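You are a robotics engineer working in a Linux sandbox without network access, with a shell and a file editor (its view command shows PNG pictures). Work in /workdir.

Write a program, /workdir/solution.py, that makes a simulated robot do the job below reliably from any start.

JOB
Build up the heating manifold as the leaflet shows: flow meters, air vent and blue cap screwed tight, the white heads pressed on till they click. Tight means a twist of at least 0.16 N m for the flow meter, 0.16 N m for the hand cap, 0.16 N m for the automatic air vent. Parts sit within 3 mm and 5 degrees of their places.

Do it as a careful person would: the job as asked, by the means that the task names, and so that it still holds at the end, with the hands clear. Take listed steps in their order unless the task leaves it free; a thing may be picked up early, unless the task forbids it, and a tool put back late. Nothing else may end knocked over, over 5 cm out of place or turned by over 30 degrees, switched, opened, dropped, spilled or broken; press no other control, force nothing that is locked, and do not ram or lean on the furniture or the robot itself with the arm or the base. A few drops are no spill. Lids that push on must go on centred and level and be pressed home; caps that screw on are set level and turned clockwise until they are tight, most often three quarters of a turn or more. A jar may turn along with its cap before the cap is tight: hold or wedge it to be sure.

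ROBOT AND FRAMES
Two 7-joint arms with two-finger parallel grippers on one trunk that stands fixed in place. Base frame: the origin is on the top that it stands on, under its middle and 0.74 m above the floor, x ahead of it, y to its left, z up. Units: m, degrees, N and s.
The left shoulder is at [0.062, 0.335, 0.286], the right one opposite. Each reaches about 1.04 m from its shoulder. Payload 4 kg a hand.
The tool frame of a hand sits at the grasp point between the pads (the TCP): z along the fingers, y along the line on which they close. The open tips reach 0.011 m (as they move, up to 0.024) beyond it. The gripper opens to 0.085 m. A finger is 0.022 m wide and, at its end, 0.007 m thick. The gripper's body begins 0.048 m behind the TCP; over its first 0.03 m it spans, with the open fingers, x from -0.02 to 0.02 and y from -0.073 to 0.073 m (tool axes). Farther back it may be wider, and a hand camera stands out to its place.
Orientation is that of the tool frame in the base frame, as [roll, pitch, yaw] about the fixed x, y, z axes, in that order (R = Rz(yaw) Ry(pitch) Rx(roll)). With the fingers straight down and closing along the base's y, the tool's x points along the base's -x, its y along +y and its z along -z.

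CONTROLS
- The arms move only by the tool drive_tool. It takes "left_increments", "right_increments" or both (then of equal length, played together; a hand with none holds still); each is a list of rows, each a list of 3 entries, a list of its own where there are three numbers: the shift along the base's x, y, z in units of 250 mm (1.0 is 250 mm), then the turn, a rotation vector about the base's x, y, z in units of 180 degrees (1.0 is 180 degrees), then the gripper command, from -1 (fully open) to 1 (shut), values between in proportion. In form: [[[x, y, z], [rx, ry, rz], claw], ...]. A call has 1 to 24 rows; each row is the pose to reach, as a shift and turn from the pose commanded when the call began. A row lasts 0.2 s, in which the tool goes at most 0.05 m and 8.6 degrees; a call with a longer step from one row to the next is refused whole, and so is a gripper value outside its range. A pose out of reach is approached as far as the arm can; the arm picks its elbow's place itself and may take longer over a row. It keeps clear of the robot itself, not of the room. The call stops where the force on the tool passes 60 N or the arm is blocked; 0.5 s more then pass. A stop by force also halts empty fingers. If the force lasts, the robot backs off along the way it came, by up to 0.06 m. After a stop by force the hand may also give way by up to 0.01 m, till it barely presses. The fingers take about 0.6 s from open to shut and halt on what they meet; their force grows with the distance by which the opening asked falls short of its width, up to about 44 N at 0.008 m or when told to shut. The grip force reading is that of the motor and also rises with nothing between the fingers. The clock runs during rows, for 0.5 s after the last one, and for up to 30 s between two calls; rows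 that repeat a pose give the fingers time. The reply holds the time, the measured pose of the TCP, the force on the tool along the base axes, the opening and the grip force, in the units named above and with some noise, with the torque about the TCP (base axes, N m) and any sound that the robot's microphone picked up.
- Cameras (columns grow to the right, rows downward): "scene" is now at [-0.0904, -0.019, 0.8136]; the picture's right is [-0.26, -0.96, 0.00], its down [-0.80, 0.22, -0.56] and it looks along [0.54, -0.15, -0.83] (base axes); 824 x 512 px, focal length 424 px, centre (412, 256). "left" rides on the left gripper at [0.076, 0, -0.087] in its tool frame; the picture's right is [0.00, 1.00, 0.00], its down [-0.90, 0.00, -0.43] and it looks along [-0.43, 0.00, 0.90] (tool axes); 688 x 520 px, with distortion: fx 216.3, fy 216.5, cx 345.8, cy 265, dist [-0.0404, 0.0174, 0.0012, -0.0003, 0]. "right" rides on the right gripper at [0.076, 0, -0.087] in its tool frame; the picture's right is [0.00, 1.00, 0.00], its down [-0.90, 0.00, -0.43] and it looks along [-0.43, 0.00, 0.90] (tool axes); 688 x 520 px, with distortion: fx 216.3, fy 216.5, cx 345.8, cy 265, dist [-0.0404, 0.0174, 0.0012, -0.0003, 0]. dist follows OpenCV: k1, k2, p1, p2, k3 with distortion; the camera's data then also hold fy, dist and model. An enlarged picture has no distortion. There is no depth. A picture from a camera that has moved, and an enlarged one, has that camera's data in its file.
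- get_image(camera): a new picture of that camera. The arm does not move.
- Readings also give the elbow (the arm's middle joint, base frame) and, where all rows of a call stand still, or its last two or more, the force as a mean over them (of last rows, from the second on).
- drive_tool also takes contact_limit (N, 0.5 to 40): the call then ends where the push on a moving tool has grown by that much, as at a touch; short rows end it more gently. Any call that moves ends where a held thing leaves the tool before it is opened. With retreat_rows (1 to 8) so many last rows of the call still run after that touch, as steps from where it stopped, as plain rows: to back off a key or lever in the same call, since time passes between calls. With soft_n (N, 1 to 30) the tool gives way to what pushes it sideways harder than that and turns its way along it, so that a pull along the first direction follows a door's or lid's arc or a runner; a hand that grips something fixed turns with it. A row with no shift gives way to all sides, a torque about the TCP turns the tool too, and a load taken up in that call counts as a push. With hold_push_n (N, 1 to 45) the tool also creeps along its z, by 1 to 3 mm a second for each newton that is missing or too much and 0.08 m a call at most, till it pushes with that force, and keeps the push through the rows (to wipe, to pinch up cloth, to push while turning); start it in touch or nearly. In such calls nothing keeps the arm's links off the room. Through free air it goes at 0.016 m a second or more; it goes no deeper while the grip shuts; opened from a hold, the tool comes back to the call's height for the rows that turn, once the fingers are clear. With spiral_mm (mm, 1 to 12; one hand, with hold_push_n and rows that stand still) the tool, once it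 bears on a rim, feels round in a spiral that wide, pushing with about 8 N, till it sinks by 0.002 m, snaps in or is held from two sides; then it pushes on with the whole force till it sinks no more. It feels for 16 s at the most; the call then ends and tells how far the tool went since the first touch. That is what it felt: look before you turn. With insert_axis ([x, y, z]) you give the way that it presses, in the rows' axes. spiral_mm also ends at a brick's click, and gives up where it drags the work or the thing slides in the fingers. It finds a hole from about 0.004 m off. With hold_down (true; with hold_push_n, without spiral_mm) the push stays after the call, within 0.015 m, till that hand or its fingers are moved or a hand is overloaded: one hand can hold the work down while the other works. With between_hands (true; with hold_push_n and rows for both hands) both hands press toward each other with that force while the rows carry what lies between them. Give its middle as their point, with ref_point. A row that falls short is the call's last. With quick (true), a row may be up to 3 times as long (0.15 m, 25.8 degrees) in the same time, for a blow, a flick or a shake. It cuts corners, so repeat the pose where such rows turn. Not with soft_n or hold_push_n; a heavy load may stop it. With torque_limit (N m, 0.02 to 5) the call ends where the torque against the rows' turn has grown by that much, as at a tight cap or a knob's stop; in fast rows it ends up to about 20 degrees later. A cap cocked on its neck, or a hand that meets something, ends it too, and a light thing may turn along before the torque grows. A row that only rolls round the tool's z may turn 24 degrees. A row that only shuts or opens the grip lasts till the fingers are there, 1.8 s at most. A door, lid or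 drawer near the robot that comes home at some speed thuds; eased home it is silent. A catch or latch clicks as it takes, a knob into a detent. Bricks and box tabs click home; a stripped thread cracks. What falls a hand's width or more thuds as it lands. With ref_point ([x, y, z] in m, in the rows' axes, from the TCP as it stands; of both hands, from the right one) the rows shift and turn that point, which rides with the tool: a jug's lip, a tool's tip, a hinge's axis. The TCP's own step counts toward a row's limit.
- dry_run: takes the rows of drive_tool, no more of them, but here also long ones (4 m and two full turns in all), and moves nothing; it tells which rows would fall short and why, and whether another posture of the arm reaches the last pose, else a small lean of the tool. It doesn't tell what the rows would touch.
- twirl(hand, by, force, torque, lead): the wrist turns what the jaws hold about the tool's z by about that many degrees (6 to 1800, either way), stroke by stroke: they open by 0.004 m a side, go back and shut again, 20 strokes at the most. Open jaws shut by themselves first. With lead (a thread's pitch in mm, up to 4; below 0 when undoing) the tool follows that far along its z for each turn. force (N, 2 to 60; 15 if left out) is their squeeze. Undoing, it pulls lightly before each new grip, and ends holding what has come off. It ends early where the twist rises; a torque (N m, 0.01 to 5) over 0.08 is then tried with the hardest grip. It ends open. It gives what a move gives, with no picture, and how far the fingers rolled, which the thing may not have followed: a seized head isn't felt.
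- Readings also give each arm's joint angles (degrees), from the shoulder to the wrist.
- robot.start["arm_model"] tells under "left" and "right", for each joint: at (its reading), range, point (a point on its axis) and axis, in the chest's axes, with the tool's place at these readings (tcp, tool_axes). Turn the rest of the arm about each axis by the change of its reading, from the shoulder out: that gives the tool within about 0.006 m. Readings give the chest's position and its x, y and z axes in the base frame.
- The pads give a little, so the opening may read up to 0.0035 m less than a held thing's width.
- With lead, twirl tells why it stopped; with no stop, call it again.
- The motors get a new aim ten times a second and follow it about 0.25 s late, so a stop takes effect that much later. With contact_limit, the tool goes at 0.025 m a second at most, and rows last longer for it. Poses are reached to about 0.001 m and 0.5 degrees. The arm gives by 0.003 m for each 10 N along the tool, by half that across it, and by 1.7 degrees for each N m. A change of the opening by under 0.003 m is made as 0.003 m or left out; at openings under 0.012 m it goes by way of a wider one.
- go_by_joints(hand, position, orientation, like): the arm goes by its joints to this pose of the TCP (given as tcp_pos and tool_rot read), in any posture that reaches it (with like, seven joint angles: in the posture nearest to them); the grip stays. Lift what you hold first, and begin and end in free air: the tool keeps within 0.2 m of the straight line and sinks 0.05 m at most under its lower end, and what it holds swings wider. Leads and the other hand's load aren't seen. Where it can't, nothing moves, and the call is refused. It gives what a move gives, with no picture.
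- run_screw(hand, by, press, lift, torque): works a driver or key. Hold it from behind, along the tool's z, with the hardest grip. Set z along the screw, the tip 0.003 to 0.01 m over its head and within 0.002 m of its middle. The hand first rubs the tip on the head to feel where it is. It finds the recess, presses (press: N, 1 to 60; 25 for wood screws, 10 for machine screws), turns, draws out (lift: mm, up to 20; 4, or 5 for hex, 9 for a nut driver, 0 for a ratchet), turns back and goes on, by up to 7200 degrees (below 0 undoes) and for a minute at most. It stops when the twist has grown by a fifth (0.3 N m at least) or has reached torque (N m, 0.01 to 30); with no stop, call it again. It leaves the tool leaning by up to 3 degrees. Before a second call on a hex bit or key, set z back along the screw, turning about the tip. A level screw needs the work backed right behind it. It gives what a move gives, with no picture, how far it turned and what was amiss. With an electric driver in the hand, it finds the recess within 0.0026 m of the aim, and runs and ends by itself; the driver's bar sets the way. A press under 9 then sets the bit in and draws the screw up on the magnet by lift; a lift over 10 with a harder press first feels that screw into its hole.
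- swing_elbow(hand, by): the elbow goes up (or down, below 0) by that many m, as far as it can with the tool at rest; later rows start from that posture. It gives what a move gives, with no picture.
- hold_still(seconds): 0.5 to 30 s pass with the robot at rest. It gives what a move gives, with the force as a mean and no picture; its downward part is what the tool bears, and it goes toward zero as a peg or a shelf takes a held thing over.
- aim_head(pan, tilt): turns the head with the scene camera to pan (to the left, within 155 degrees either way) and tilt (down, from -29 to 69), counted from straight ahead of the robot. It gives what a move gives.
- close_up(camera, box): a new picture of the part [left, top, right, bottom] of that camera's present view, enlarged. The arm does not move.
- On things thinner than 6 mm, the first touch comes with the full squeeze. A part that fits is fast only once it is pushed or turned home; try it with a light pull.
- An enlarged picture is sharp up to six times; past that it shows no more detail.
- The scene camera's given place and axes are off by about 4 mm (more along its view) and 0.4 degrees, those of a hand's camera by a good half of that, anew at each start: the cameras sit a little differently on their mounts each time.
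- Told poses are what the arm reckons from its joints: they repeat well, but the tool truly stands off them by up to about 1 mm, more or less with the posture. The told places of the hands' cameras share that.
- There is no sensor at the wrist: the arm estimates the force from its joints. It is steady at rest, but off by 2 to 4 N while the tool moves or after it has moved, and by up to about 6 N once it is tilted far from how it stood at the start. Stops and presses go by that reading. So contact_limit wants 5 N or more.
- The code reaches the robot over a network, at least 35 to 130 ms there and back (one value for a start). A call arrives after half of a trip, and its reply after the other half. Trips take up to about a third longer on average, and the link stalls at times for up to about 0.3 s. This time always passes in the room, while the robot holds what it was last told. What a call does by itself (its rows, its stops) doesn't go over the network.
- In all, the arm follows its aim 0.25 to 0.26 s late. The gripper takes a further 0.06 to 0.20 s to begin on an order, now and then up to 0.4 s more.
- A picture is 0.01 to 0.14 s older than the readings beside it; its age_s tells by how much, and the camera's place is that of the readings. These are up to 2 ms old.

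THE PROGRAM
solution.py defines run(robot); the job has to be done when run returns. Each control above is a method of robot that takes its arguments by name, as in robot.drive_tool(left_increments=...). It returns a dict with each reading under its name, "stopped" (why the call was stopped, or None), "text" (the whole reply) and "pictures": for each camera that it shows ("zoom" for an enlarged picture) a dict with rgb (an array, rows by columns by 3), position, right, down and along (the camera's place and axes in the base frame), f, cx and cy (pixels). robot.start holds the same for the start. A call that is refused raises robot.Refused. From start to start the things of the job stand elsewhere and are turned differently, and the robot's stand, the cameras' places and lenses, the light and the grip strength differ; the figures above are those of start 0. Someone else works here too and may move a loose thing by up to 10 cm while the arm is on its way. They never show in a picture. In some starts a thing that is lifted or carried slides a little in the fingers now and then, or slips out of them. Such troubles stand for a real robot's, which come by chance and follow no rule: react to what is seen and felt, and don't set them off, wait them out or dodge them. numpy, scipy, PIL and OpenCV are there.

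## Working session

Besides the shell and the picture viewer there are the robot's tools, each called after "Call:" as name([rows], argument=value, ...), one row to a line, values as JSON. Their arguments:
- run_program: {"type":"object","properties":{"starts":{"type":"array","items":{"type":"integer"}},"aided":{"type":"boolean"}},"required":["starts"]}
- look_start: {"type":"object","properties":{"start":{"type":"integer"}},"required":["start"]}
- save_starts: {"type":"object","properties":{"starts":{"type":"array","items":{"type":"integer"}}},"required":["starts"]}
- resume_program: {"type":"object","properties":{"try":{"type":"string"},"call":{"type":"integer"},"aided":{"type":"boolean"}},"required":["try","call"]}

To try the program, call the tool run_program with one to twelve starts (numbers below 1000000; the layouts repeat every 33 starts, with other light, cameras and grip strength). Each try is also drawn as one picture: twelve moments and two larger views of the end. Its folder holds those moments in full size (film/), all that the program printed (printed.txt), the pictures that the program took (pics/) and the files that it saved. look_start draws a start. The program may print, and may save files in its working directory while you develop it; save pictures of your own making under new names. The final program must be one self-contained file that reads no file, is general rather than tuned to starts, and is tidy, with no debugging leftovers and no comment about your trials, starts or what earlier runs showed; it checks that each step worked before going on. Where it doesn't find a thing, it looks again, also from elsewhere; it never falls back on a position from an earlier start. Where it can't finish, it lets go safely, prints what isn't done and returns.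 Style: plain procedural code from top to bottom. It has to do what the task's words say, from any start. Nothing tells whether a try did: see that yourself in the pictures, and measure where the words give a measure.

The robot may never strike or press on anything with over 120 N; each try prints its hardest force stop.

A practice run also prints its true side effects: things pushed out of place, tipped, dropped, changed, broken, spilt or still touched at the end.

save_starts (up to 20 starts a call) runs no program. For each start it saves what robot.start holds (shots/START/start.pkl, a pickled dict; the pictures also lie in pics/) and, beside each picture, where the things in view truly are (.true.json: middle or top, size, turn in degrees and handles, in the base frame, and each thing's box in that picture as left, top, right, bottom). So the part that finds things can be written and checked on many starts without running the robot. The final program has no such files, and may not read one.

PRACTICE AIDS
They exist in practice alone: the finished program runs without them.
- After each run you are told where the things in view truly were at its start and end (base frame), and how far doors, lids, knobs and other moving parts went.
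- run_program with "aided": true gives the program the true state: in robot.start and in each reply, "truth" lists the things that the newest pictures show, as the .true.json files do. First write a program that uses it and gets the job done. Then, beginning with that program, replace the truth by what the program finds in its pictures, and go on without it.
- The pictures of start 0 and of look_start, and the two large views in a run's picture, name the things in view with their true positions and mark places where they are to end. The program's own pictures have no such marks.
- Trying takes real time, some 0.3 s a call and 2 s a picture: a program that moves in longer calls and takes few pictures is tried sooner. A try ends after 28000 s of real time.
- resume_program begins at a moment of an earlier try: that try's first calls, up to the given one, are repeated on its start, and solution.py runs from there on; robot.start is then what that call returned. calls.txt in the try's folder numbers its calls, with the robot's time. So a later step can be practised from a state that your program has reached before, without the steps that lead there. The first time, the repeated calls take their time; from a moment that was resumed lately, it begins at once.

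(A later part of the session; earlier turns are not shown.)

```bash
cd /workdir; cat src/m7_job.py
```

```text
# ---------------------------------------------------------------- looking

OVERVIEWS = [((0.54, -0.22, 0), 0.47, 70), ((0.60, -0.27, 0), 0.44, 0), ((0.50, -0.10, 0), 0.52, 40), ((0.55, -0.40, 0), 0.47, 20)]
SURVEY_PLACES = [(-0.5, 0.3), (-0.36, 0.28), (-0.2, 0.28), (-0.07, 0.28), (-0.07, 0.08), (-0.2, 0.08), (-0.36, 0.08), (-0.52, 0.1)]
WIDE, MEDIUM = (60, 0, 628, 426), (172, 32, 516, 290)  # boxes in the hand camera's view


def go_over(target, height):
    """Takes the camera to about that height over the target, as nearly straight above it as the arm allows."""
    joints = S["reply"]["right_joint angles"]
    if not S["held"] and (abs(joints[2]) > 60 or joints[5] < 0):  # the elbow has swung aside or the wrist has flipped
        straighten_arm()
    options = [(rise, heading, back) for rise in (0, 0.03, 0.07, 0.12) for heading in range(0, 360, 20) for back in (0, 0.025, 0.05, 0.08)]
    poses = [camera_over(target, height + rise, heading, -back) for rise, heading, back in options]
    places, rots = np.array([p[0] for p in poses]), np.array([p[1] for p in poses])
    swing = Rotation.from_matrix(rots @ tool_pose()[1].T).magnitude()
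    cost = np.array(options) @ (25, 0, 50) + 0.3 * swing + posture_cost(places, rots, [])
    cost[clearance(places, rots, moving_spheres(), others()) < 0.015] = np.inf
    if not np.isfinite(cost.min()):
        raise Failed("there is no place to look from")
    travel(places[cost.argmin()], rots[cost.argmin()])


def learn_mount():
    """Views the empty bores from all sides to learn how the camera truly sits. True if the views agree."""
    bores = np.array([port(*bore) for bore in BORES])
    pictures = []
    for heading, height in ((-120, 0.2), (-50, 0.29), (20, 0.16), (90, 0.29), (160, 0.2)):
        place, rot = camera_over(bores.mean(0), height, heading, 0.02)
        if np.isfinite(posture_cost(place[None], rot[None], [])[0]):
            travel(place, rot)
            pictures.append(snap_points(bores, 0.02))
    fit_mount(pictures)
    return len(pictures) > 2 and fit_mount(pictures) < 0.0005


def get_bearings():
    """Finds the manifold and the bench, and learns the camera's mount and the shade of the wood."""
    for view in OVERVIEWS:
        straight(*camera_over(*view))
        picture = snap(WIDE)
        learn_wood(picture, free_of_hand(picture))
        if find_manifold(picture) and find_bench(picture) and learn_mount() and find_bench(settle_camera(picture)):
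            learn_wood(picture, bench_mask(picture))
            return
        S["mount"] = np.zeros(6)
        straighten_arm()
    raise Failed("the manifold is not to be found")


def find_manifold_again():
    for view in OVERVIEWS:
        travel(*camera_over(*view))
        if find_manifold(snap(WIDE)):
            go_over(port("red", 2) / 2 + port("blue", 3) / 2, 0.26)
            picture = snap_points([middle(group[0]) for group in manifold_groups()], 0.03)
            if fit_manifold(read_colours(picture, bench_mask(picture)), [0.002, 0.002, 1.0], 0.06) > 0.35:
                return
    raise Failed("the manifold is not to be found")


def parts_missing():
    return len(STEPS) - len(S["done"]) - len(S["loose"]) - bool(S["held"])


def survey():
    """Looks over the whole bench for loose parts, and again from other places while some are missing."""
    for aside in (0.0, 0.04, -0.04):
        pictures = []
        for x, y in SURVEY_PLACES:
            go_over(to_base("bench", [x + aside, y + abs(aside), 0]), 0.3)
            pictures.append(snap(MEDIUM))
        fit_bench(pictures)
        renew_parts(pictures)
        if parts_missing() <= 0:
            return


def look_closely(part):
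    """Finds a part and its neighbours anew from above. Returns it, or None if it is no longer near there."""
    go_over(middle(part) * [1, 1, 0], 0.19)
    S["loose"] = [p for p in S["loose"] if p is not part]
    renew_parts([snap_points(middle(part), 0.085)])
    near = [p for p in S["loose"] if p["kind"] == part["kind"] and np.linalg.norm(middle(p) - middle(part)) < 0.03]
    found = min(near, key=lambda p: np.linalg.norm(middle(p) - middle(part)), default=None)
    if found:
        found["moves"] = part.get("moves", 0)
    return found


def still_there(part):
    """Whether a picture from where the hand stands still shows the part in its place."""
    picture = snap_points(middle(part), 0.05)
    shown = bench_mask(picture)
    view = cut_out(read_colours(picture, shown), shown, middle(part), 0.042)
    if view is None or shown_share(view, part) < 0.4:
        return True

    def shifted(shift):
        return dict(part, base=part["base"] + [shift[0], shift[1], 0])

    shift = climb(lambda shift: score([view], shifted(shift)), np.zeros(2), [0.0016, 0.0016], 0.2)[0]
    return np.linalg.norm(shift) < 0.003 and max(agreement([view], [shifted(shift)])) > 0.35


def measure_port(bar, number, maybe=None):
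    """Measures from straight above where a port is now. maybe is a kind of part that may stand on it."""
    for _ in range(3):
        go_over(port(bar, number), 0.17 + (0.02 if bar == "red" else 0))
        before = port(bar, number)
        picture = read_colours(snap_points(before, 0.045))
        if centre_on_port(picture, bar, number, maybe) and np.linalg.norm(port(bar, number) - before) < 0.003:
            return
        find_manifold_again()
    raise Failed("the port is not to be made out")


def manifold_stayed():
    """Whether a picture from where the hand stands shows the manifold where it was measured."""
    known, picture = S["manifold"], snap(WIDE)
    agrees = fit_manifold(read_colours(picture, bench_mask(picture)), [0.002, 0.002, 0], 0.2)
    moved, S["manifold"] = np.linalg.norm(S["manifold"][0] - known[0]), known
    return agrees > 0.25 and moved < 0.003


# ---------------------------------------------------------------- taking parts

def back_off():
    withdraw(-STAND_OFF * tool_pose()[1][:, 2])


def ease_off():
    """Raises the aim till the tool no longer presses down."""
    for _ in range(4):
        push = S["reply"]["right_ft_force"][2]
        if push > 5:
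            straight(S["aim"][0] + 0.0004 * push * Z)


def let_go(gap=0.007):
    ease_off()
    set_opening(opening() + 2 * gap)
    S["held"] = None


def empty_hand():
    """Lowers whatever is between the fingers onto the bench and lets go of it."""
    S["held"] = None
    stand(3)
    if S["width"] == 0 and opening() > 0.004:
        place, rot = tool_pose()
        if place[2] > 0.08:
            withdraw(max(0.0, 0.25 - place[2]) * Z)
            straight(free_spots(place)[0] * [1, 1, 0] + 0.25 * Z)
        place, spheres = tool_pose()[0], hand_spheres(opening() + 0.014)
        straight(place * [1, 1, 0] + (0.003 - np.min(spheres[:, :3] @ rot[2] - spheres[:, 3])) * Z, step=0.005, contact_limit=6)
        let_go()
    if tool_pose()[0][2] < 0.2:
        back_off()


def pick_up(part, grip, check):
    """Takes a resting part and lifts it a little. False if the check shows that it has been moved in the meantime."""
    place, rot = grip["place"], grip["rot"]
    S["width"] = grip["width"] + 2 * grip["gap"]
    travel(place - STAND_OFF * rot[:, 2], rot)
    if check and not still_there(part):
        return False
    if not straight(place, rot, step=0.005, contact_limit=12):
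        raise Failed("the fingers met something on the way to the " + part["kind"])
    set_opening(0)
    if abs(opening() - grip["width"]) > 0.004:
        set_opening(grip["width"] + 2 * grip["gap"])
        raise Failed("the fingers missed the " + part["kind"])
    held = in_tool(part, *tool_pose())
    axis = np.round(held["axis"]) if abs(held["axis"][1]) > 0.5 else unit(held["axis"] * [1, 0, 1])
    centre = middle(held) * [1, 0, 1]  # the pads centre it and set it straight
    S["held"] = dict(make_part(part["kind"], centre - axis * height_of(part["kind"]) / 2, axis),
                     width=grip["width"], set_down_tilt=grip["set_down_tilt"], moves=part.get("moves", 0))
    S["loose"] = [p for p in S["loose"] if p is not part]
    above = clearance(place + np.outer([0.004, 0.015, 0.03, 0.05], Z), [rot] * 4, moving_spheres(), others())
    if above[1:].min() > min(above[0], 0.004) - 0.001:
        straight(place + 0.025 * Z, step=0.0125)
    else:  # something overhangs it
        straight(place + 0.003 * Z)
        straight(place + 0.003 * Z - STAND_OFF * rot[:, 2], step=0.005, contact_limit=15)
    check_hold()
    return True


def set_down(tilt):
    """Leaves the held part on a free spot of the bench, at that tilt. Returns it as it should rest there."""
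    spot = choose_set_down(S["held"], tilt, tool_pose()[0])
    if spot is None:
        raise Failed("there is no room to set the " + S["held"]["kind"] + " down")
    part, place, rot = dict(spot["part"], moves=S["held"]["moves"] + 1), spot["place"], spot["rot"]
    travel(place + STAND_OFF * Z, rot)
    for _ in range(3):
        if tool_pose()[0][2] > place[2] + 0.002:
            straight(place - 0.004 * Z, rot, step=0.003, contact_limit=6)
            check_hold()
    if tool_pose()[0][2] > place[2] + 0.009:
        withdraw(0.04 * Z)
        raise Failed("something is in the way of setting the " + part["kind"] + " down")
    let_go()
    back_off()
    S["loose"].append(part)
    return part


def drag(part):
    """Draws a part that the fingers can't get at into the open, with the shut tips pressing lightly on its top."""
    way = choose_drag(part)
    if way is None:
        raise Failed("the fingers can't get at the " + part["kind"])
    place, rot, shift = way
    S["width"], back = 0.0, 0.02 * (Z - rot[:, 2])
    travel(place + back, rot)
    straight(place - 0.1 * back, rot, step=0.003, contact_limit=6)
    if tool_pose()[0][2] < place[2] + 0.004:
        stand(3, hold_push_n=5, insert_axis=[0, 0, -1])
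        straight(S["aim"][0] + shift, step=0.004, hold_push_n=5, insert_axis=[0, 0, -1])
        part["base"] = part["base"] + (tool_pose()[0] - place) * [1, 1, 0]
    withdraw(back)


def clear_corners():
    """Draws out the parts that the fingers would not get at once the parts before them are fitted."""
    def is_hemmed_in(part):
        turn_comes = max(i for i, step in enumerate(STEPS) if step[0] == part["kind"])
        return not is_roomy(choose_grip(part, [seated(*step) for step in STEPS[:turn_comes]] + valves()))

    for part in [part for part in S["loose"] if is_hemmed_in(part)]:
        try:
            for _ in range(3):
                part = look_closely(part)
                if part is None or not is_hemmed_in(part):
                    break
                drag(part)
        except Failed as trouble:
            print("Clearing a corner:", trouble)


def choose_part(kind, goal):
    """The loose part of that kind that is easiest to take."""
    parts = [part for part in S["loose"] if part["kind"] == kind]
    if not parts:
        raise Failed("no " + kind + " is to be found")
    if len(parts) == 1:
        return parts[0]
    return min(parts, key=lambda p: (choose_grip(p, others(p)) or dict(cost=30))["cost"] + 3 * np.linalg.norm(middle(p) - goal))


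def fetch(kind, goal):
    """Gets a part of that kind into the hand, held from above along its axis."""
    part, check, surveyed = None, True, False
    for _ in range(10):
        if S["held"] and S["held"]["set_down_tilt"] is not None:
            part = set_down(S["held"]["set_down_tilt"])
        if S["held"]:
            return
        part = look_closely(part or choose_part(kind, goal))
        if parts_missing() > 0 and not surveyed:
            survey()
            part, surveyed = None, True
        if part:
            grip = choose_grip(part, others(part))
            if is_roomy(grip) or grip and choose_drag(part) is None:
                check = pick_up(part, grip, check)
            else:
                drag(part)
    raise Failed("the " + kind + " can't be taken upright")


# ---------------------------------------------------------------- fitting parts

SCREWED = ("flow meter", "air vent", "hand cap")
THREAD_START = 150  # degrees turned before the fingers first let go
TWIST = 0.35  # N m; well over what counts as tight, since the wrist reads it roughly
# Per pushed kind: the push while it is gripped and the one that seats it, in N, and how many mm over the port's rim
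# its base must have come before it is let go.
PUSHED = {"seat bush": (30, 45, -1.8), "valve insert": (30, 45, -1.8), "actuator head": (40, 45, -3),
          "lock ring": (15, 15, 36), "thermometer": (12, 12, -6)}


def upright_pose(base, twist):
    """The best tool pose that has the held part standing with its base at that point, with room to turn it by twist."""
    held = S["held"]
    rots = turn(Z, np.arange(0, 360, 10.0)) @ tool_axes(Y, held["axis"]).T
    places = base - rots @ held["base"]
    margin = clearance(places, rots, hand_spheres(held["width"] + 0.012), others())
    swing = Rotation.from_matrix(rots @ tool_pose()[1].T).magnitude()
    cost = posture_cost(places, rots, [0.07 * Z]) + np.maximum(0, 0.012 - margin) / 0.002 + 0.2 * swing
    cost[inverse(places, rots)[0][:, 6] - twist < S["arm"]["range"][6, 0] + 10] = np.inf
    if not np.isfinite(cost.min()):
        raise Failed("the port is out of reach")
    return places[cost.argmin()], rots[cost.argmin()]


def held_base():
    return in_base(S["held"], *tool_pose())["base"]


def roll(angle, push):
    """Turns the tool clockwise about its own axis while it pushes."""
    place, rot = S["aim"]
    angles = np.linspace(0, angle, int(abs(angle) / 20) + 2)[1:]
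    drive([place] * len(angles), rot @ turn(Z, angles), hold_push_n=push)
    check_hold()


def is_fast():
    """Pulls lightly at the held part. True if its port keeps it from rising."""
    ease_off()
    limit = tool_pose()[0][2] + 0.0015
    for _ in range(10):
        if tool_pose()[0][2] < limit and S["reply"]["right_ft_force"][2] > -5:
            straight(S["aim"][0] + 0.002 * Z)
    check_hold()
    return tool_pose()[0][2] < limit


def start_thread(feel):
    """Turns the held part on its neck under a light push. True if the thread has taken it."""
    if feel:
        roll(-THREAD_START, 6)
        stand(4, hold_push_n=10, spiral_mm=4)
    stand(3, hold_push_n=10)
    roll(THREAD_START, 10)
    return is_fast()


def push_in(feel, rim):
    """Pushes the held part on or into its port. True if it has entered far enough, has clicked or is fast."""
    push, _, entered = PUSHED[S["held"]["kind"]]
    stand(8, hold_push_n=push, **(dict(spiral_mm=4) if feel else {}))
    check_hold()
    has_sunk = held_base()[2] < rim + entered * MM or feel and "it sank" in (S["reply"]["stopped"] or "")
    return has_sunk or "snap" in S["reply"]["text"] or is_fast()


def put_on(kind, bar, number):
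    """Brings the held part over its port and leaves it there, entered so far that it can't fall off."""
    clear = 0.022 + (SEAT["flow meter"] * MM + height_of("flow meter") - SEAT[kind] * MM if kind == "lock ring" else -SEAT[kind] * MM)
    for measured_anew in (False, True):
        place, rot = upright_pose(port(bar, number) + SEAT[kind] * MM * Z, THREAD_START * (kind in SCREWED))
        travel(place + clear * Z, rot)
        if measured_anew or manifold_stayed():
            break
        measure_port(bar, number)
    straight(place - 0.002 * Z, rot, step=0.003, contact_limit=7)
    check_hold()
    for feel in (False, True):
        if start_thread(feel) if kind in SCREWED else push_in(feel, port(bar, number)[2]):
            break
    else:
        withdraw((place[2] + clear - tool_pose()[0][2]) * Z)
        raise Failed("the " + kind + " does not go on")
    if SEAT[kind] * MM + port(bar, number)[2] < held_base()[2] - 0.005 and kind in ("lock ring", "thermometer"):
        straight(np.array([*S["aim"][0][:2], place[2] - 0.002]), step=0.003, contact_limit=10)
    dragged = (held_base() - port(bar, number)) * [1, 1, 0]  # the manifold stands loose and follows the part
    S["manifold"] = (S["manifold"][0] + dragged, S["manifold"][1])
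    let_go(0.005)


def upright_here():
    return downward(np.degrees(np.arctan2(*tool_pose()[1][1::-1, 0])))


def screw_tight(kind, bar, number):
    """Turns the part on that port, between the open fingers, till the twist has risen twice in a row."""
    tips = max(KINDS[kind]["tips"], 8) * MM  # high enough for the knuckles to clear the next flow meter
    straight(port(bar, number) + (tips - 0.003 + tip_reach(width_of(kind))) * Z, upright_here(), step=0.005, contact_limit=12)
    stops = 0
    for _ in range(6):
        reply = note(S["robot"].twirl(hand="right", by=1800, force=15, torque=TWIST, lead=1.5))
        S["width"] = opening()
        stops = stops + 1 if "torque asked" in (reply["stopped"] or "") else 0
        if stops == 2:
            return
        if opening() < width_of(kind) - 0.005:
            raise Failed("the " + kind + " came off")
    raise Failed("the " + kind + " does not get tight")


def feel_top(kind, bar, number, press):
    """Feels with the finger tips how high a part stands over its seat, and presses it down if so told.

    Returns that height at the first touch and at the end; it is well below 0 where there is no such part.
    """
    straddle = 0.021 if kind == "lock ring" else 0.0
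    seat = port(bar, number) + (SEAT[kind] * MM + height_of(kind) + tip_reach(straddle)) * Z
    over, rot = seat + (0.045 if straddle else 0.025) * Z, upright_here()
    withdraw(max(0.0, over[2] - tool_pose()[0][2]) * Z)
    S["width"] = straddle
    travel(over, rot)
    stand()
    for _ in range(2):
        if tool_pose()[0][2] > seat[2] - 0.004 and S["reply"]["right_ft_force"][2] < 4 and not reached(seat, rot, 0.0015):
            straight(seat - 0.008 * Z, rot, step=0.003, contact_limit=7)
    first = last = tool_pose()[0][2] - seat[2]
    for share, extra in ((0.7, 0), (1, 0), (1, 0), (1, 0.004)) if press and first > -0.003 else ():
        stand(8, hold_push_n=share * PUSHED[kind][1])
        if extra:
            straight(S["aim"][0] - extra * Z, step=0.002)
        last = tool_pose()[0][2] - seat[2]
        if last < 0.001:
            break
    withdraw((over[2] - tool_pose()[0][2]) * Z)
    return first, last


def stands_on_port(kind, bar, number):
    """Looks and feels whether a part of that kind has come to stand on the port."""
    measure_port(bar, number, kind)
    height = feel_top(kind, bar, number, press=False)[0]
    return height > (0.002 if kind == "seat bush" else -0.0025)  # the bare rim is as high as a seated bush


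def do_step(kind, bar, number):
    """Fits one part and makes sure that it sits on its seat."""
    near_port = False
    for attempt in range(10):
        S["whim"] = np.random.default_rng(attempt).normal(0, 0.5 * min(attempt, 3), (3, 3))
        try:
            if attempt and not S["held"]:
                empty_hand()
            if near_port and not S["held"] and stands_on_port(kind, bar, number):
                if kind in SCREWED:
                    set_opening(width_of(kind) + 0.01)
            else:
                near_port = near_port and bool(S["held"])
                measure_port(bar, number)
                if attempt and not near_port:
                    survey()
                fetch(kind, port(bar, number))
                near_port = True
                put_on(kind, bar, number)
            if kind in SCREWED:
                screw_tight(kind, bar, number)
            first, last = feel_top(kind, bar, number, press=kind in PUSHED)
            if abs(last) > 0.002 or kind == "seat bush" and first < 0.002:
                raise Failed("the " + kind + " is not on its seat")
            S["done"].append((kind, bar, number))
            return
        except (Failed, S["robot"].Refused) as trouble:
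            print("%s on %s port %d: %s" % (kind, bar, number, trouble))
    raise Failed("it did not work in several tries")


def run(robot):
    S.update(robot=robot, held=None, width=0.0, loose=[], done=[], mount=np.zeros(6), manifold=None, whim=0.0)
    S["lens"] = {key: robot.start["pictures"]["right"][key] for key in ("f", "cx", "cy")}
    note(robot.start)
    learn_arm(robot.start)
    try:
        park_left_arm()
        straighten_arm()
        get_bearings()
        survey()
        clear_corners()
        for step in STEPS:
            do_step(*step)
    except (Failed, robot.Refused) as trouble:
        print("Stopped:", trouble)
        empty_hand()
    straighten_arm()
    for step in STEPS[len(S["done"]):]:
        print("Not done: %s on %s port %d" % step)
```

```bash
cd /workdir; cat src/m1_model.py src/m2_motion.py
```

```text
"""Builds up the heating manifold with the right arm, in the order of the leaflet.

Lengths are in metres and angles in degrees, unless a table says otherwise.
A part is a dict: its kind, the middle of its base and its axis from base to top.
"""
import cv2
import numpy as np
from scipy.ndimage import gaussian_filter, map_coordinates
from scipy.optimize import least_squares
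from scipy.spatial.transform import Rotation

MM = 0.001
X, Y, Z = np.eye(3)

WOOD, WHITE, GREY, BLACK, BRASS, RED, BLUE, HOLLOW = range(8)

# Per kind, in mm: its stack of cylinders (from, to, radius, colour), the band that the pads may hold,
# the height of the finger tips in a grip from above, and the tilts at which it can rest on the bench.
KINDS = {
    "seat bush": dict(stack=[(0, 17, 8, BLACK)], band=(0, 17, 8), tips=9, rests=(0, 90)),
    "flow meter": dict(stack=[(0, 18, 14.8, BRASS), (18, 39, 8, WHITE), (39, 41.5, 8, RED), (41.5, 54, 8, WHITE)],
                       band=(0, 18, 14.8), tips=3, rests=(0, 101, 180)),
    "lock ring": dict(stack=[(0, 12, 13.5, RED)], hole=8.6, band=(0, 12, 13.5), tips=2.5, rests=(0, 90)),
    "air vent": dict(stack=[(0, 17, 14.8, BRASS), (17, 50, 17, BRASS), (50, 52, 15, BRASS), (52, 60, 5, BLACK)],
                     band=(18, 49, 17), tips=26, rests=(0, 90)),
    "valve insert": dict(stack=[(0, 17, 8, BRASS), (17, 22, 2.2, WHITE)], band=(0, 17, 8), tips=9, rests=(0, 90, 139)),
    "hand cap": dict(stack=[(0, 0, 11, HOLLOW), (0, 28, 15.7, BLUE)], band=(0, 28, 15.7), tips=10, rests=(0, 90, 180)),
    "actuator head": dict(stack=[(0, 0, 12, HOLLOW), (0, 3, 19, WHITE), (3, 9, 19, GREY), (9, 45, 19, WHITE),
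                                 (45, 48, 17, WHITE), (48, 48, 10, GREY)], band=(0, 44, 19), tips=22, rests=(0, 90, 180)),
    "thermometer": dict(stack=[(0, 19, 4, GREY), (19, 31, 20, GREY), (31, 31, 18, WHITE)],
                        band=(19, 31, 20), tips=16, rests=(0, 50, 90, 180)),
    # pieces of the manifold
    "valve": dict(stack=[(0, 15, 12.5, BRASS), (15, 36, 17, BRASS)]),
    "port": dict(stack=[(-18, -7.5, 13.4, BRASS), (-7.5, 0, 11, BRASS), (0, 0, 8, BLACK)]),
    "small port": dict(stack=[(-18, 0, 8.9, BRASS)]),
    "red handle": dict(stack=[(-19, 19, 7, RED)]),
    "blue handle": dict(stack=[(-19, 19, 7, BLUE)]),
}

# The leaflet's steps: what goes on which port. A fitted part's base stands so many mm above the port's rim.
STEPS = [(kind, bar, number) for kind, bar, numbers in (
    ("seat bush", "red", (1, 2, 3)), ("flow meter", "red", (1, 2, 3)), ("lock ring", "red", (1, 2, 3)),
    ("air vent", "red", (4,)), ("valve insert", "blue", (1, 2, 3)), ("hand cap", "blue", (2,)),
    ("actuator head", "blue", (1, 3)), ("thermometer", "blue", (4,))) for number in numbers]
SEAT = {"seat bush": -17, "flow meter": -7, "lock ring": 11, "air vent": -7, "valve insert": -17.5,
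        "hand cap": -7, "actuator head": -7, "thermometer": -17.5}

# The manifold's frame: origin on the bench between the second ports, x along the bars, y toward the red bar.
PITCH = 0.058
BAR_Y = {"red": 0.040, "blue": -0.040}
PORT_TOP = {"red": 0.106, "blue": 0.080}
MANIFOLD_BOXES = [  # in mm: x from, to, y from, to, z from, to
    (-120, 135, -78, 78, 0, 12),  # base board
    (-86, 134, -56, -24, 0, 60), (-86, 134, 24, 56, 0, 86),  # bars
    (-106, -92, -59, -21, 58, 77), (-106, -92, 21, 59, 84, 103),  # valve handles
]

# The bench's frame: origin at the corner between its right edge and its edge at the wall, x toward the wall.
BENCH_LENGTH = 0.643
BENCH_BOXES = [
    (20, 300, -600, 1500, -100, 1500),  # wall
    (-98, -47, 119, 169, 0, 18),  # wooden block
    (-538, -110, 358, 900, 60, 76),  # deck under the leaflet
    (-527, -490, 369, 900, 0, 60), (-157, -118, 369, 900, 0, 60),  # its legs
]
LEAFLET = (-538, -114, (360, 76), (510, 334))  # x from, to, then y and z of its lower and upper edge

S = {}  # the robot, its last readings and what is known of the bench


class Failed(Exception):
    """A step did not work out."""


# ---------------------------------------------------------------- geometry

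def unit(v):
    v = np.asarray(v, float)
    return v / np.linalg.norm(v, axis=-1, keepdims=True)


def turn(axis, angle):
    """Rotation matrices about one axis, for one angle or an array of them."""
    k = np.array([[0, -axis[2], axis[1]], [axis[2], 0, -axis[0]], [-axis[1], axis[0], 0]])
    a = np.radians(angle)[..., None, None]
    return np.eye(3) + np.sin(a) * k + (1 - np.cos(a)) * (k @ k)


def angle_between(a, b):
    return float(np.degrees(np.arccos(np.clip(np.dot(a, b), -1, 1))))


def tool_axes(closing, along):
    return np.stack([np.cross(closing, along), closing, along], -1)


def downward(heading):
    """The tool straight down, with its camera on the side of that heading."""
    return turn(Z, heading) @ np.diag([1.0, -1.0, -1.0])


def to_base(frame, points):
    """frame is "manifold" or "bench"."""
    origin, yaw = S[frame]
    return origin + np.asarray(points) @ turn(Z, yaw).T


def from_base(frame, points):
    origin, yaw = S[frame]
    return (np.asarray(points) - origin) @ turn(Z, yaw)


def port(bar, number):
    """The middle of a port's upper rim; number 1 is next to the valve handle."""
    return to_base("manifold", [(number - 2) * PITCH, BAR_Y[bar], PORT_TOP[bar]])


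def make_part(kind, base, axis=Z):
    return dict(kind=kind, base=np.array(base, float), axis=unit(axis))


def height_of(kind):
    return KINDS[kind]["stack"][-1][1] * MM


def middle(part):
    return part["base"] + part["axis"] * height_of(part["kind"]) / 2


def depth_below_base(kind, up_along_axis):
    """How far a part reaches under its base point, given the upward share of its axis."""
    across = np.sqrt(max(0.0, 1 - up_along_axis ** 2))
    return max(r * across - h * up_along_axis for *ends, r, _ in KINDS[kind]["stack"] for h in ends) * MM


def floor_height(xy):
    """The top that a part rests on there: the bench, the manifold's board or the block."""
    for frame, (x0, x1, y0, y1, _, top) in (("manifold", MANIFOLD_BOXES[0]), ("bench", BENCH_BOXES[1])):
        x, y, _ = from_base(frame, [xy[0], xy[1], 0]) / MM
        if x0 < x < x1 and y0 < y < y1:
            return top * MM
    return 0.0


def resting(kind, xy, tilt, heading, floor=0.0):
    """The part at rest, with its middle over xy."""
    t, h = np.radians([tilt, heading])
    axis = np.array([np.sin(t) * np.cos(h), np.sin(t) * np.sin(h), np.cos(t)])
    base = np.array([xy[0], xy[1], 0.0]) - axis * height_of(kind) / 2
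    base[2] = floor + depth_below_base(kind, axis[2])
    return make_part(kind, base, axis)


def across_axis(axis):
    """Two directions at right angles to the axis and to each other; the first is level."""
    x, y, z = axis
    level = np.hypot(x, y)
    u, v = (-y / level, x / level) if level > 1e-6 else (0.0, 1.0)
    return np.array([[u, v, 0], [-z * v, z * u, x * v - y * u]])


def part_points(part):
    """Points on the rims of a part's cylinders."""
    u, v = across_axis(part["axis"])
    t = np.radians(np.arange(0, 360, 30))[:, None]
    ring = np.cos(t) * u + np.sin(t) * v
    return np.vstack([part["base"] + (h * part["axis"] + r * ring) * MM
                      for *ends, r, _ in KINDS[part["kind"]]["stack"] for h in ends])


# ---------------------------------------------------------------- arm and gripper

def learn_arm(start):
    model, chest = start["arm_model"]["right"], np.array(start["chest position"])
    S["arm"] = dict(at=np.array(model["at"]), axis=unit(model["axis"]), point=np.array(model["point"]) + chest,
                    tcp=np.array(model["tcp"]) + chest, axes=np.array(model["tool_axes"]).T,
                    range=np.array(model["range"]))


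def forward(joints):
    """Tool places, tool axes, joint places and joint axes for rows of joint angles."""
    arm, joints = S["arm"], np.atleast_2d(joints)
    rot, shift, places, axes = np.tile(np.eye(3), (len(joints), 1, 1)), 0.0, [], []
    for j in range(7):
        places.append(rot @ arm["point"][j] + shift)
        axes.append(rot @ arm["axis"][j])
        rot = rot @ turn(arm["axis"][j], joints[:, j] - arm["at"][j])
        shift = places[-1] - rot @ arm["point"][j]
    return rot @ arm["tcp"] + shift, rot @ arm["axes"], np.stack(places, 1), np.stack(axes, 1)


def inverse(places, rots):
    """Elbow-up joint angles for tool poses, and the room left to the nearest limit (below 0: out of reach)."""
    arm, places, rots = S["arm"], np.atleast_2d(places), np.reshape(rots, (-1, 3, 3))
    joints = np.tile([0, 35, 0, 85, 0, 60, 0.0], (len(places), 1))
    wrist = places - 0.31 * rots[:, :, 2] - arm["point"][1]
    joints[:, 0] = np.degrees(np.arctan2(wrist[:, 1], wrist[:, 0]))
    free = [0, 1, 3, 4, 5]
    for _ in range(22):
        p, r, points, axes = forward(joints)
        error = np.hstack([places - p, 0.3 * (rots[:, :, 2] - r[:, :, 2])])
        jac = np.concatenate([np.cross(axes, p[:, None] - points), 0.3 * np.cross(axes, r[:, None, :, 2])], 2)[:, free]
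        step = np.linalg.solve(jac @ jac.transpose(0, 2, 1) + 1e-4 * np.eye(5), jac @ error[..., None])[..., 0]
        joints[:, free] += np.clip(np.degrees(step), -20, 20)
    _, r, _, axes = forward(joints)
    joints[:, 6] = np.degrees(np.arctan2(np.sum(np.cross(r[:, :, 0], rots[:, :, 0]) * axes[:, 6], 1),
                                         np.sum(r[:, :, 0] * rots[:, :, 0], 1)))
    room = np.minimum(joints - arm["range"][:, 0], arm["range"][:, 1] - joints).min(1)
    room = np.minimum(room, np.minimum(joints[:, 3] - 15, joints[:, 5] - 5))  # keep off the stretched postures
    return joints, np.where(np.linalg.norm(error, axis=1) < MM, room, -99)


def tip_reach(opening):
    """How far the finger tips stand beyond the TCP."""
    return np.sqrt(0.057 ** 2 - (opening / 2 - 0.006) ** 2) - 0.0328


def grid(xs, ys, zs, radius):
    return [(x, y, z, radius) for x in xs for y in ys for z in zs]


def hand_spheres(opening):
    """The gripper as spheres in the tool frame: rows of x, y, z and radius."""
    half, tip = opening / 2 / MM, tip_reach(opening) / MM
    knuckle = np.array([half + 25.5, tip - 51])
    heel = np.array([np.interp(half, [0, 10, 19, 30], [54.5, 58.5, 60, 62]), np.interp(half, [0, 19, 43], [-63, -73, -86])])
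    finger = grid([-11, -4, 4, 11], [half, half + 7.5], [tip, tip - 7, tip - 16, tip - 27, tip - 38], 0)
    finger += grid([-6.5, 6.5], [half + 14], [tip - 7, tip - 18, tip - 29], 0)
    finger += grid([-7, 7], [half + 14], [tip - 42], 6) + grid([-11, 0, 11], [half + 3], [tip - 48], 6)
    for share in (0, 0.5, 1):
        y, z = knuckle + share * (heel - knuckle)
        finger += grid([-8, 0, 8], [y], [z], 7)
    body = grid([-10, 10], [-30, -15, 0, 15, 30], [-59], 11) + grid([-12, 12], [-25, 0, 25], [-88], 24)
    body += grid([0], [0], [-112, -135, -160, -190, -220, -250, -280], 42)
    body += grid([-42], [-6, 6], [-95, -111], 16) + grid([55, 80], [0], [-98, -110], 19)
    body += grid([35, 60], [-28, 0, 28], [-154], 25)
    finger = np.array(finger)
    return np.vstack([finger, finger * [1, -1, 1, 1], body]) * MM


# ---------------------------------------------------------------- clearances

def boxes_distance(x, y, z, boxes):
    distance = np.full(x.shape, np.inf, x.dtype)
    for x0, x1, y0, y1, z0, z1 in boxes:
        a, b, c = np.maximum(x0 - x, x - x1), np.maximum(y0 - y, y - y1), np.maximum(z0 - z, z - z1)
        outside = np.sqrt(np.maximum(a, 0) ** 2 + np.maximum(b, 0) ** 2 + np.maximum(c, 0) ** 2)
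        distance = np.minimum(distance, outside + np.minimum(np.maximum(np.maximum(a, b), c), 0))
    return distance


def cylinder_distance(points, base, axis, low, high, radius):
    offset = points - base
    along = offset @ axis
    out = np.sqrt(np.maximum(np.sum(offset ** 2, -1) - along ** 2, 0)) - radius
    over = np.maximum(low - along, along - high)
    return np.hypot(np.maximum(out, 0), np.maximum(over, 0)) + np.minimum(np.maximum(out, over), 0)


def fixture_distance(points):
    """Distance of points from the manifold, the leaflet, the block, the wall and the arm's own foot."""
    x, y, z = np.ascontiguousarray(from_base("bench", points).T / MM, np.float32)
    near, far, foot, top = LEAFLET
    run, rise = unit(np.subtract(top, foot))
    leaflet = np.max([(z - foot[1]) * run - (y - foot[0]) * rise, near - x, x - far, z - top[1], foot[1] - z], 0)
    distance = np.minimum(leaflet, boxes_distance(x, y, z, BENCH_BOXES))
    x, y, z = np.ascontiguousarray(from_base("manifold", points).T / MM, np.float32)
    distance = np.minimum(distance, boxes_distance(x, y, z, MANIFOLD_BOXES))
    beside_port = x - np.clip(np.round(x * MM / PITCH), -1, 2) * PITCH / MM
    for bar in BAR_Y:
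        out, over = np.hypot(beside_port, y - BAR_Y[bar] / MM) - 13.5, z - PORT_TOP[bar] / MM
        distance = np.minimum(distance, np.hypot(np.maximum(out, 0), np.maximum(over, 0)) + np.minimum(np.maximum(out, over), 0))
    return np.minimum(distance * MM, cylinder_distance(points, S["arm"]["point"][1] * [1, 1, 0], Z, 0, 0.3, 0.1))


def free_distance(points, parts):
    """Distance of points from the fixtures and from those parts; the bench's top is not counted."""
    distance = fixture_distance(points)
    for part in parts:
        near = np.flatnonzero(np.abs(points - middle(part)).max(1) < 0.09)
        for low, high, radius, _ in KINDS[part["kind"]]["stack"]:
            found = cylinder_distance(points[near], part["base"], part["axis"], low * MM, high * MM, radius * MM)
            distance[near] = np.minimum(distance[near], found)
    return distance


def clearance(places, rots, spheres, parts, bench_allowance=0.0):
    """For each tool pose, the narrowest gap between the spheres and the surroundings."""
    points = np.reshape(places, (-1, 1, 3)) + spheres[:, :3] @ np.reshape(rots, (-1, 3, 3)).transpose(0, 2, 1)
    distance = free_distance(points.reshape(-1, 3), parts).reshape(points.shape[:2])
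    is_pad = spheres[:, 3] == 0
    distance = np.minimum(distance, points[..., 2] + bench_allowance * is_pad)
    return (distance - spheres[:, 3]).min(1)


def forearm_clearance(joints):
    places = forward(joints)[2]
    share = np.linspace(0, 1, 5)[:, None]
    points = places[:, 3, None] * (1 - share) + places[:, 5, None] * share
    distance = np.minimum(fixture_distance(points.reshape(-1, 3)), points[..., 2].ravel())
    return distance.reshape(len(places), -1).min(1) - 0.06


def seated(kind, bar, number):
    return make_part(kind, port(bar, number) + SEAT[kind] * MM * Z)


def fitted_parts():
    """The parts fitted so far, but for the bushes, which vanish in their ports."""
    return [seated(*step) for step in S["done"] if step[0] != "seat bush"]


def valves():
    along = turn(Z, S["manifold"][1]) @ X
    return [make_part("valve", to_base("manifold", [-0.122, BAR_Y[bar], PORT_TOP[bar] - 0.036]), along) for bar in BAR_Y]


def others(*parts):
    """All that stands in the way, but for the fixtures and for those parts."""
    return [p for p in S["loose"] if not any(p is part for part in parts)] + fitted_parts() + valves()


# ---------------------------------------------------------------- moving

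HOME = np.array([0.50, -0.30, 0.30])


def note(reply, aim=None):
    """Keeps the readings and the pose last commanded, from which the next rows count.

    That pose is the aim of the move, drawn toward the measured pose; it is the measured one where they are far apart.
    """
    S["reply"] = reply
    place, rot = S["aim"] = tool_pose()
    if aim and reached(*aim, within=0.0015, turned=1.0):
        swing = Rotation.from_matrix(rot @ aim[1].T).as_rotvec()
        S["aim"] = aim[0] + 0.25 * (place - aim[0]), Rotation.from_rotvec(0.25 * swing).as_matrix() @ aim[1]
    return reply


def tool_pose(hand="right"):
    reply = S["reply"]
    return np.array(reply[hand + "_tcp_pos"]), Rotation.from_euler("xyz", reply[hand + "_tool_rot"], degrees=True).as_matrix()


def opening():
    return S["reply"]["right_opening"]


def claw_for(width):
    return float(np.clip(1 - width / 0.04265, -1, 1))


def reached(goal, goal_rot, within=0.004, turned=3.0):
    place, rot = tool_pose()
    return np.linalg.norm(place - goal) < within and Rotation.from_matrix(rot @ goal_rot.T).magnitude() < np.radians(turned)


def rows_for(start, places, rots, claw):
    return [[((p - start[0]) / 0.25).tolist(), (Rotation.from_matrix(r @ start[1].T).as_rotvec() / np.pi).tolist(), claw]
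            for p, r in zip(places, rots)]


def line(start, goal, goal_rot, step):
    """Tool places and tool axes along a straight line."""
    swing = Rotation.from_matrix(goal_rot @ start[1].T).as_rotvec()
    count = int(max(np.linalg.norm(goal - start[0]) / step, np.degrees(np.linalg.norm(swing)) / 7)) + 1
    share = np.arange(1, count + 1)[:, None] / count
    return start[0] + share * (goal - start[0]), Rotation.from_rotvec(share * swing).as_matrix() @ start[1]


def drive(places, rots, **options):
    """Plays tool poses as rows; True if no call was stopped or fell short."""
    for first in range(0, len(places), 24):
        some = places[first:first + 24], rots[first:first + 24]
        reply = S["robot"].drive_tool(right_increments=rows_for(S["aim"], *some, claw_for(S["width"])), **options)
        if note(reply, (some[0][-1], some[1][-1]))["stopped"] or "out of reach" in reply["text"]:
            return False
    return True


def straight(goal, goal_rot=None, step=0.04, **options):
    """Moves the tool along a straight line; True if it was not stopped."""
    return drive(*line(S["aim"], goal, S["aim"][1] if goal_rot is None else goal_rot, step), **options)


def withdraw(shift):
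    """Moves the tool by that shift, and makes up for what is lost where it has been pressing on something."""
    goal, rot = tool_pose()[0] + shift, S["aim"][1]
    for _ in range(3):
        if not straight(goal, rot, step=0.02) or reached(goal, rot, within=0.002):
            return


def stand(rows=2, **options):
    """Rows that keep the pose last commanded; True if they were not stopped."""
    return drive([S["aim"][0]] * rows, [S["aim"][1]] * rows, **options)


def set_opening(width):
    S["width"] = width
    stand()


def joint_path(corners):
    """Joint angles along straight lines between those postures, close enough to be played as rows."""
    path = [corners[0]]
    for a, b in zip(corners, corners[1:]):
        places, rots = forward(np.linspace(a, b, 21))[:2]
        shift = np.linalg.norm(np.diff(places, axis=0), axis=1).max() * 20
        swing = np.degrees(Rotation.from_matrix(rots[1:] @ rots[:-1].transpose(0, 2, 1)).magnitude().max()) * 20
        path += list(np.linspace(a, b, int(max(shift / 0.04, swing / 7)) + 2)[1:])


def moving_spheres():
    """The gripper, at the opening that it has and at the one asked, and what it holds."""
    spheres = [hand_spheres(opening())]
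    if S["held"]:
        spheres.append(np.pad(part_points(S["held"]), ((0, 0), (0, 1))))
    elif abs(S["width"] - opening()) > 0.004:
        spheres.append(hand_spheres(S["width"]))
    return np.vstack(spheres)


def plan_way(goal, goal_rot):
    """The lowest free way to a tool pose: up, across and down. Returns joint angles."""
    place, rot = tool_pose()
    spheres, obstacles = moving_spheres(), others()
    at_ends = clearance([place, goal], [rot, goal_rot], spheres, obstacles) - 0.002
    home = inverse(HOME, downward(0))[0]
    lifts = np.array([0, 0.03, 0.06, 0.1, 0.15, 0.2])
    ups, up_room = inverse(place + np.outer(lifts, Z), [rot] * len(lifts))
    downs, down_room = inverse(goal + np.outer(lifts, Z), [goal_rot] * len(lifts))
    if down_room[0] < 0:
        raise Failed("a pose is out of reach")
    if up_room[0] < -20:
        ups[0] = S["reply"]["right_joint angles"]
    pairs = sorted(((i, j) for i in range(len(lifts)) for j in range(len(lifts))
                    if (up_room[1:i + 1] > 0).all() and (down_room[:j + 1] > 0).all()), key=sum)
    for widening, via in ((0.2, []), (0.2, list(home)), (0, []), (0, list(home))):
        for i, j in pairs:
            path = joint_path([ups[0], ups[i]][:1 + (i > 0)] + via + [downs[j], downs[0]][j == 0:])
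            fine = np.vstack([path, (path[1:] + path[:-1]) / 2])
            places, rots = forward(fine)[:2]
            away = np.linalg.norm(places[:, None, :2] - [place[:2], goal[:2]], axis=2)
            wanted = np.minimum(0.015, np.min(at_ends + widening * away, 1))
            if (clearance(places, rots, spheres, obstacles) >= wanted).all() and forearm_clearance(fine).min() > 0:
                return path
    raise Failed("no free way")


def travel(goal, goal_rot):
    """Takes the tool to a pose through free air."""
    for _ in range(3):
        path = plan_way(goal, goal_rot)
        places, rots = forward(path[min(1, len(path) - 1):])[:2]
        places[-1], rots[-1] = goal, goal_rot
        free = drive(places, rots)
        check_hold()
        if free and reached(goal, goal_rot):
            return
        pressing = np.linalg.norm(S["reply"]["right_ft_force"]) > 10
        straighten_arm()
        if pressing:
            raise Failed("something is in the way")
    raise Failed("the arm does not get there")


def straighten_arm():
    """Lifts the tool and brings the arm into its elbow-up posture over the middle of the bench."""
    place, _ = tool_pose()
    straight(np.array([place[0], place[1], max(place[2], HOME[2])]))
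    joints, angles = inverse(HOME, downward(0))[0][0], Rotation.from_matrix(downward(0)).as_euler("xyz", degrees=True)
    for _ in range(2):
        try:
            note(S["robot"].go_by_joints(hand="right", position=HOME.tolist(), orientation=angles.tolist(), like=joints.tolist()))
            return
        except S["robot"].Refused:
            straight(HOME, downward(0))


def park_left_arm():
    rot = tool_pose("left")[1]
    for goal in ([tool_pose("left")[0][0] - 0.03, tool_pose("left")[0][1], 0.46], [0.33, 0.45, 0.46]):
        start = tool_pose("left")
        note(S["robot"].drive_tool(left_increments=rows_for(start, *line(start, np.array(goal), rot, 0.04), -1.0)))


def check_hold():
    """Fails, and the hand counts as empty, if the fingers have closed past the part that they held."""
    held = S["held"]
    if held and (opening() < held["width"] - 0.005 or "left the tool" in (S["reply"]["stopped"] or "")):
        S["held"] = None
        raise Failed("the " + held["kind"] + " slipped out")
```

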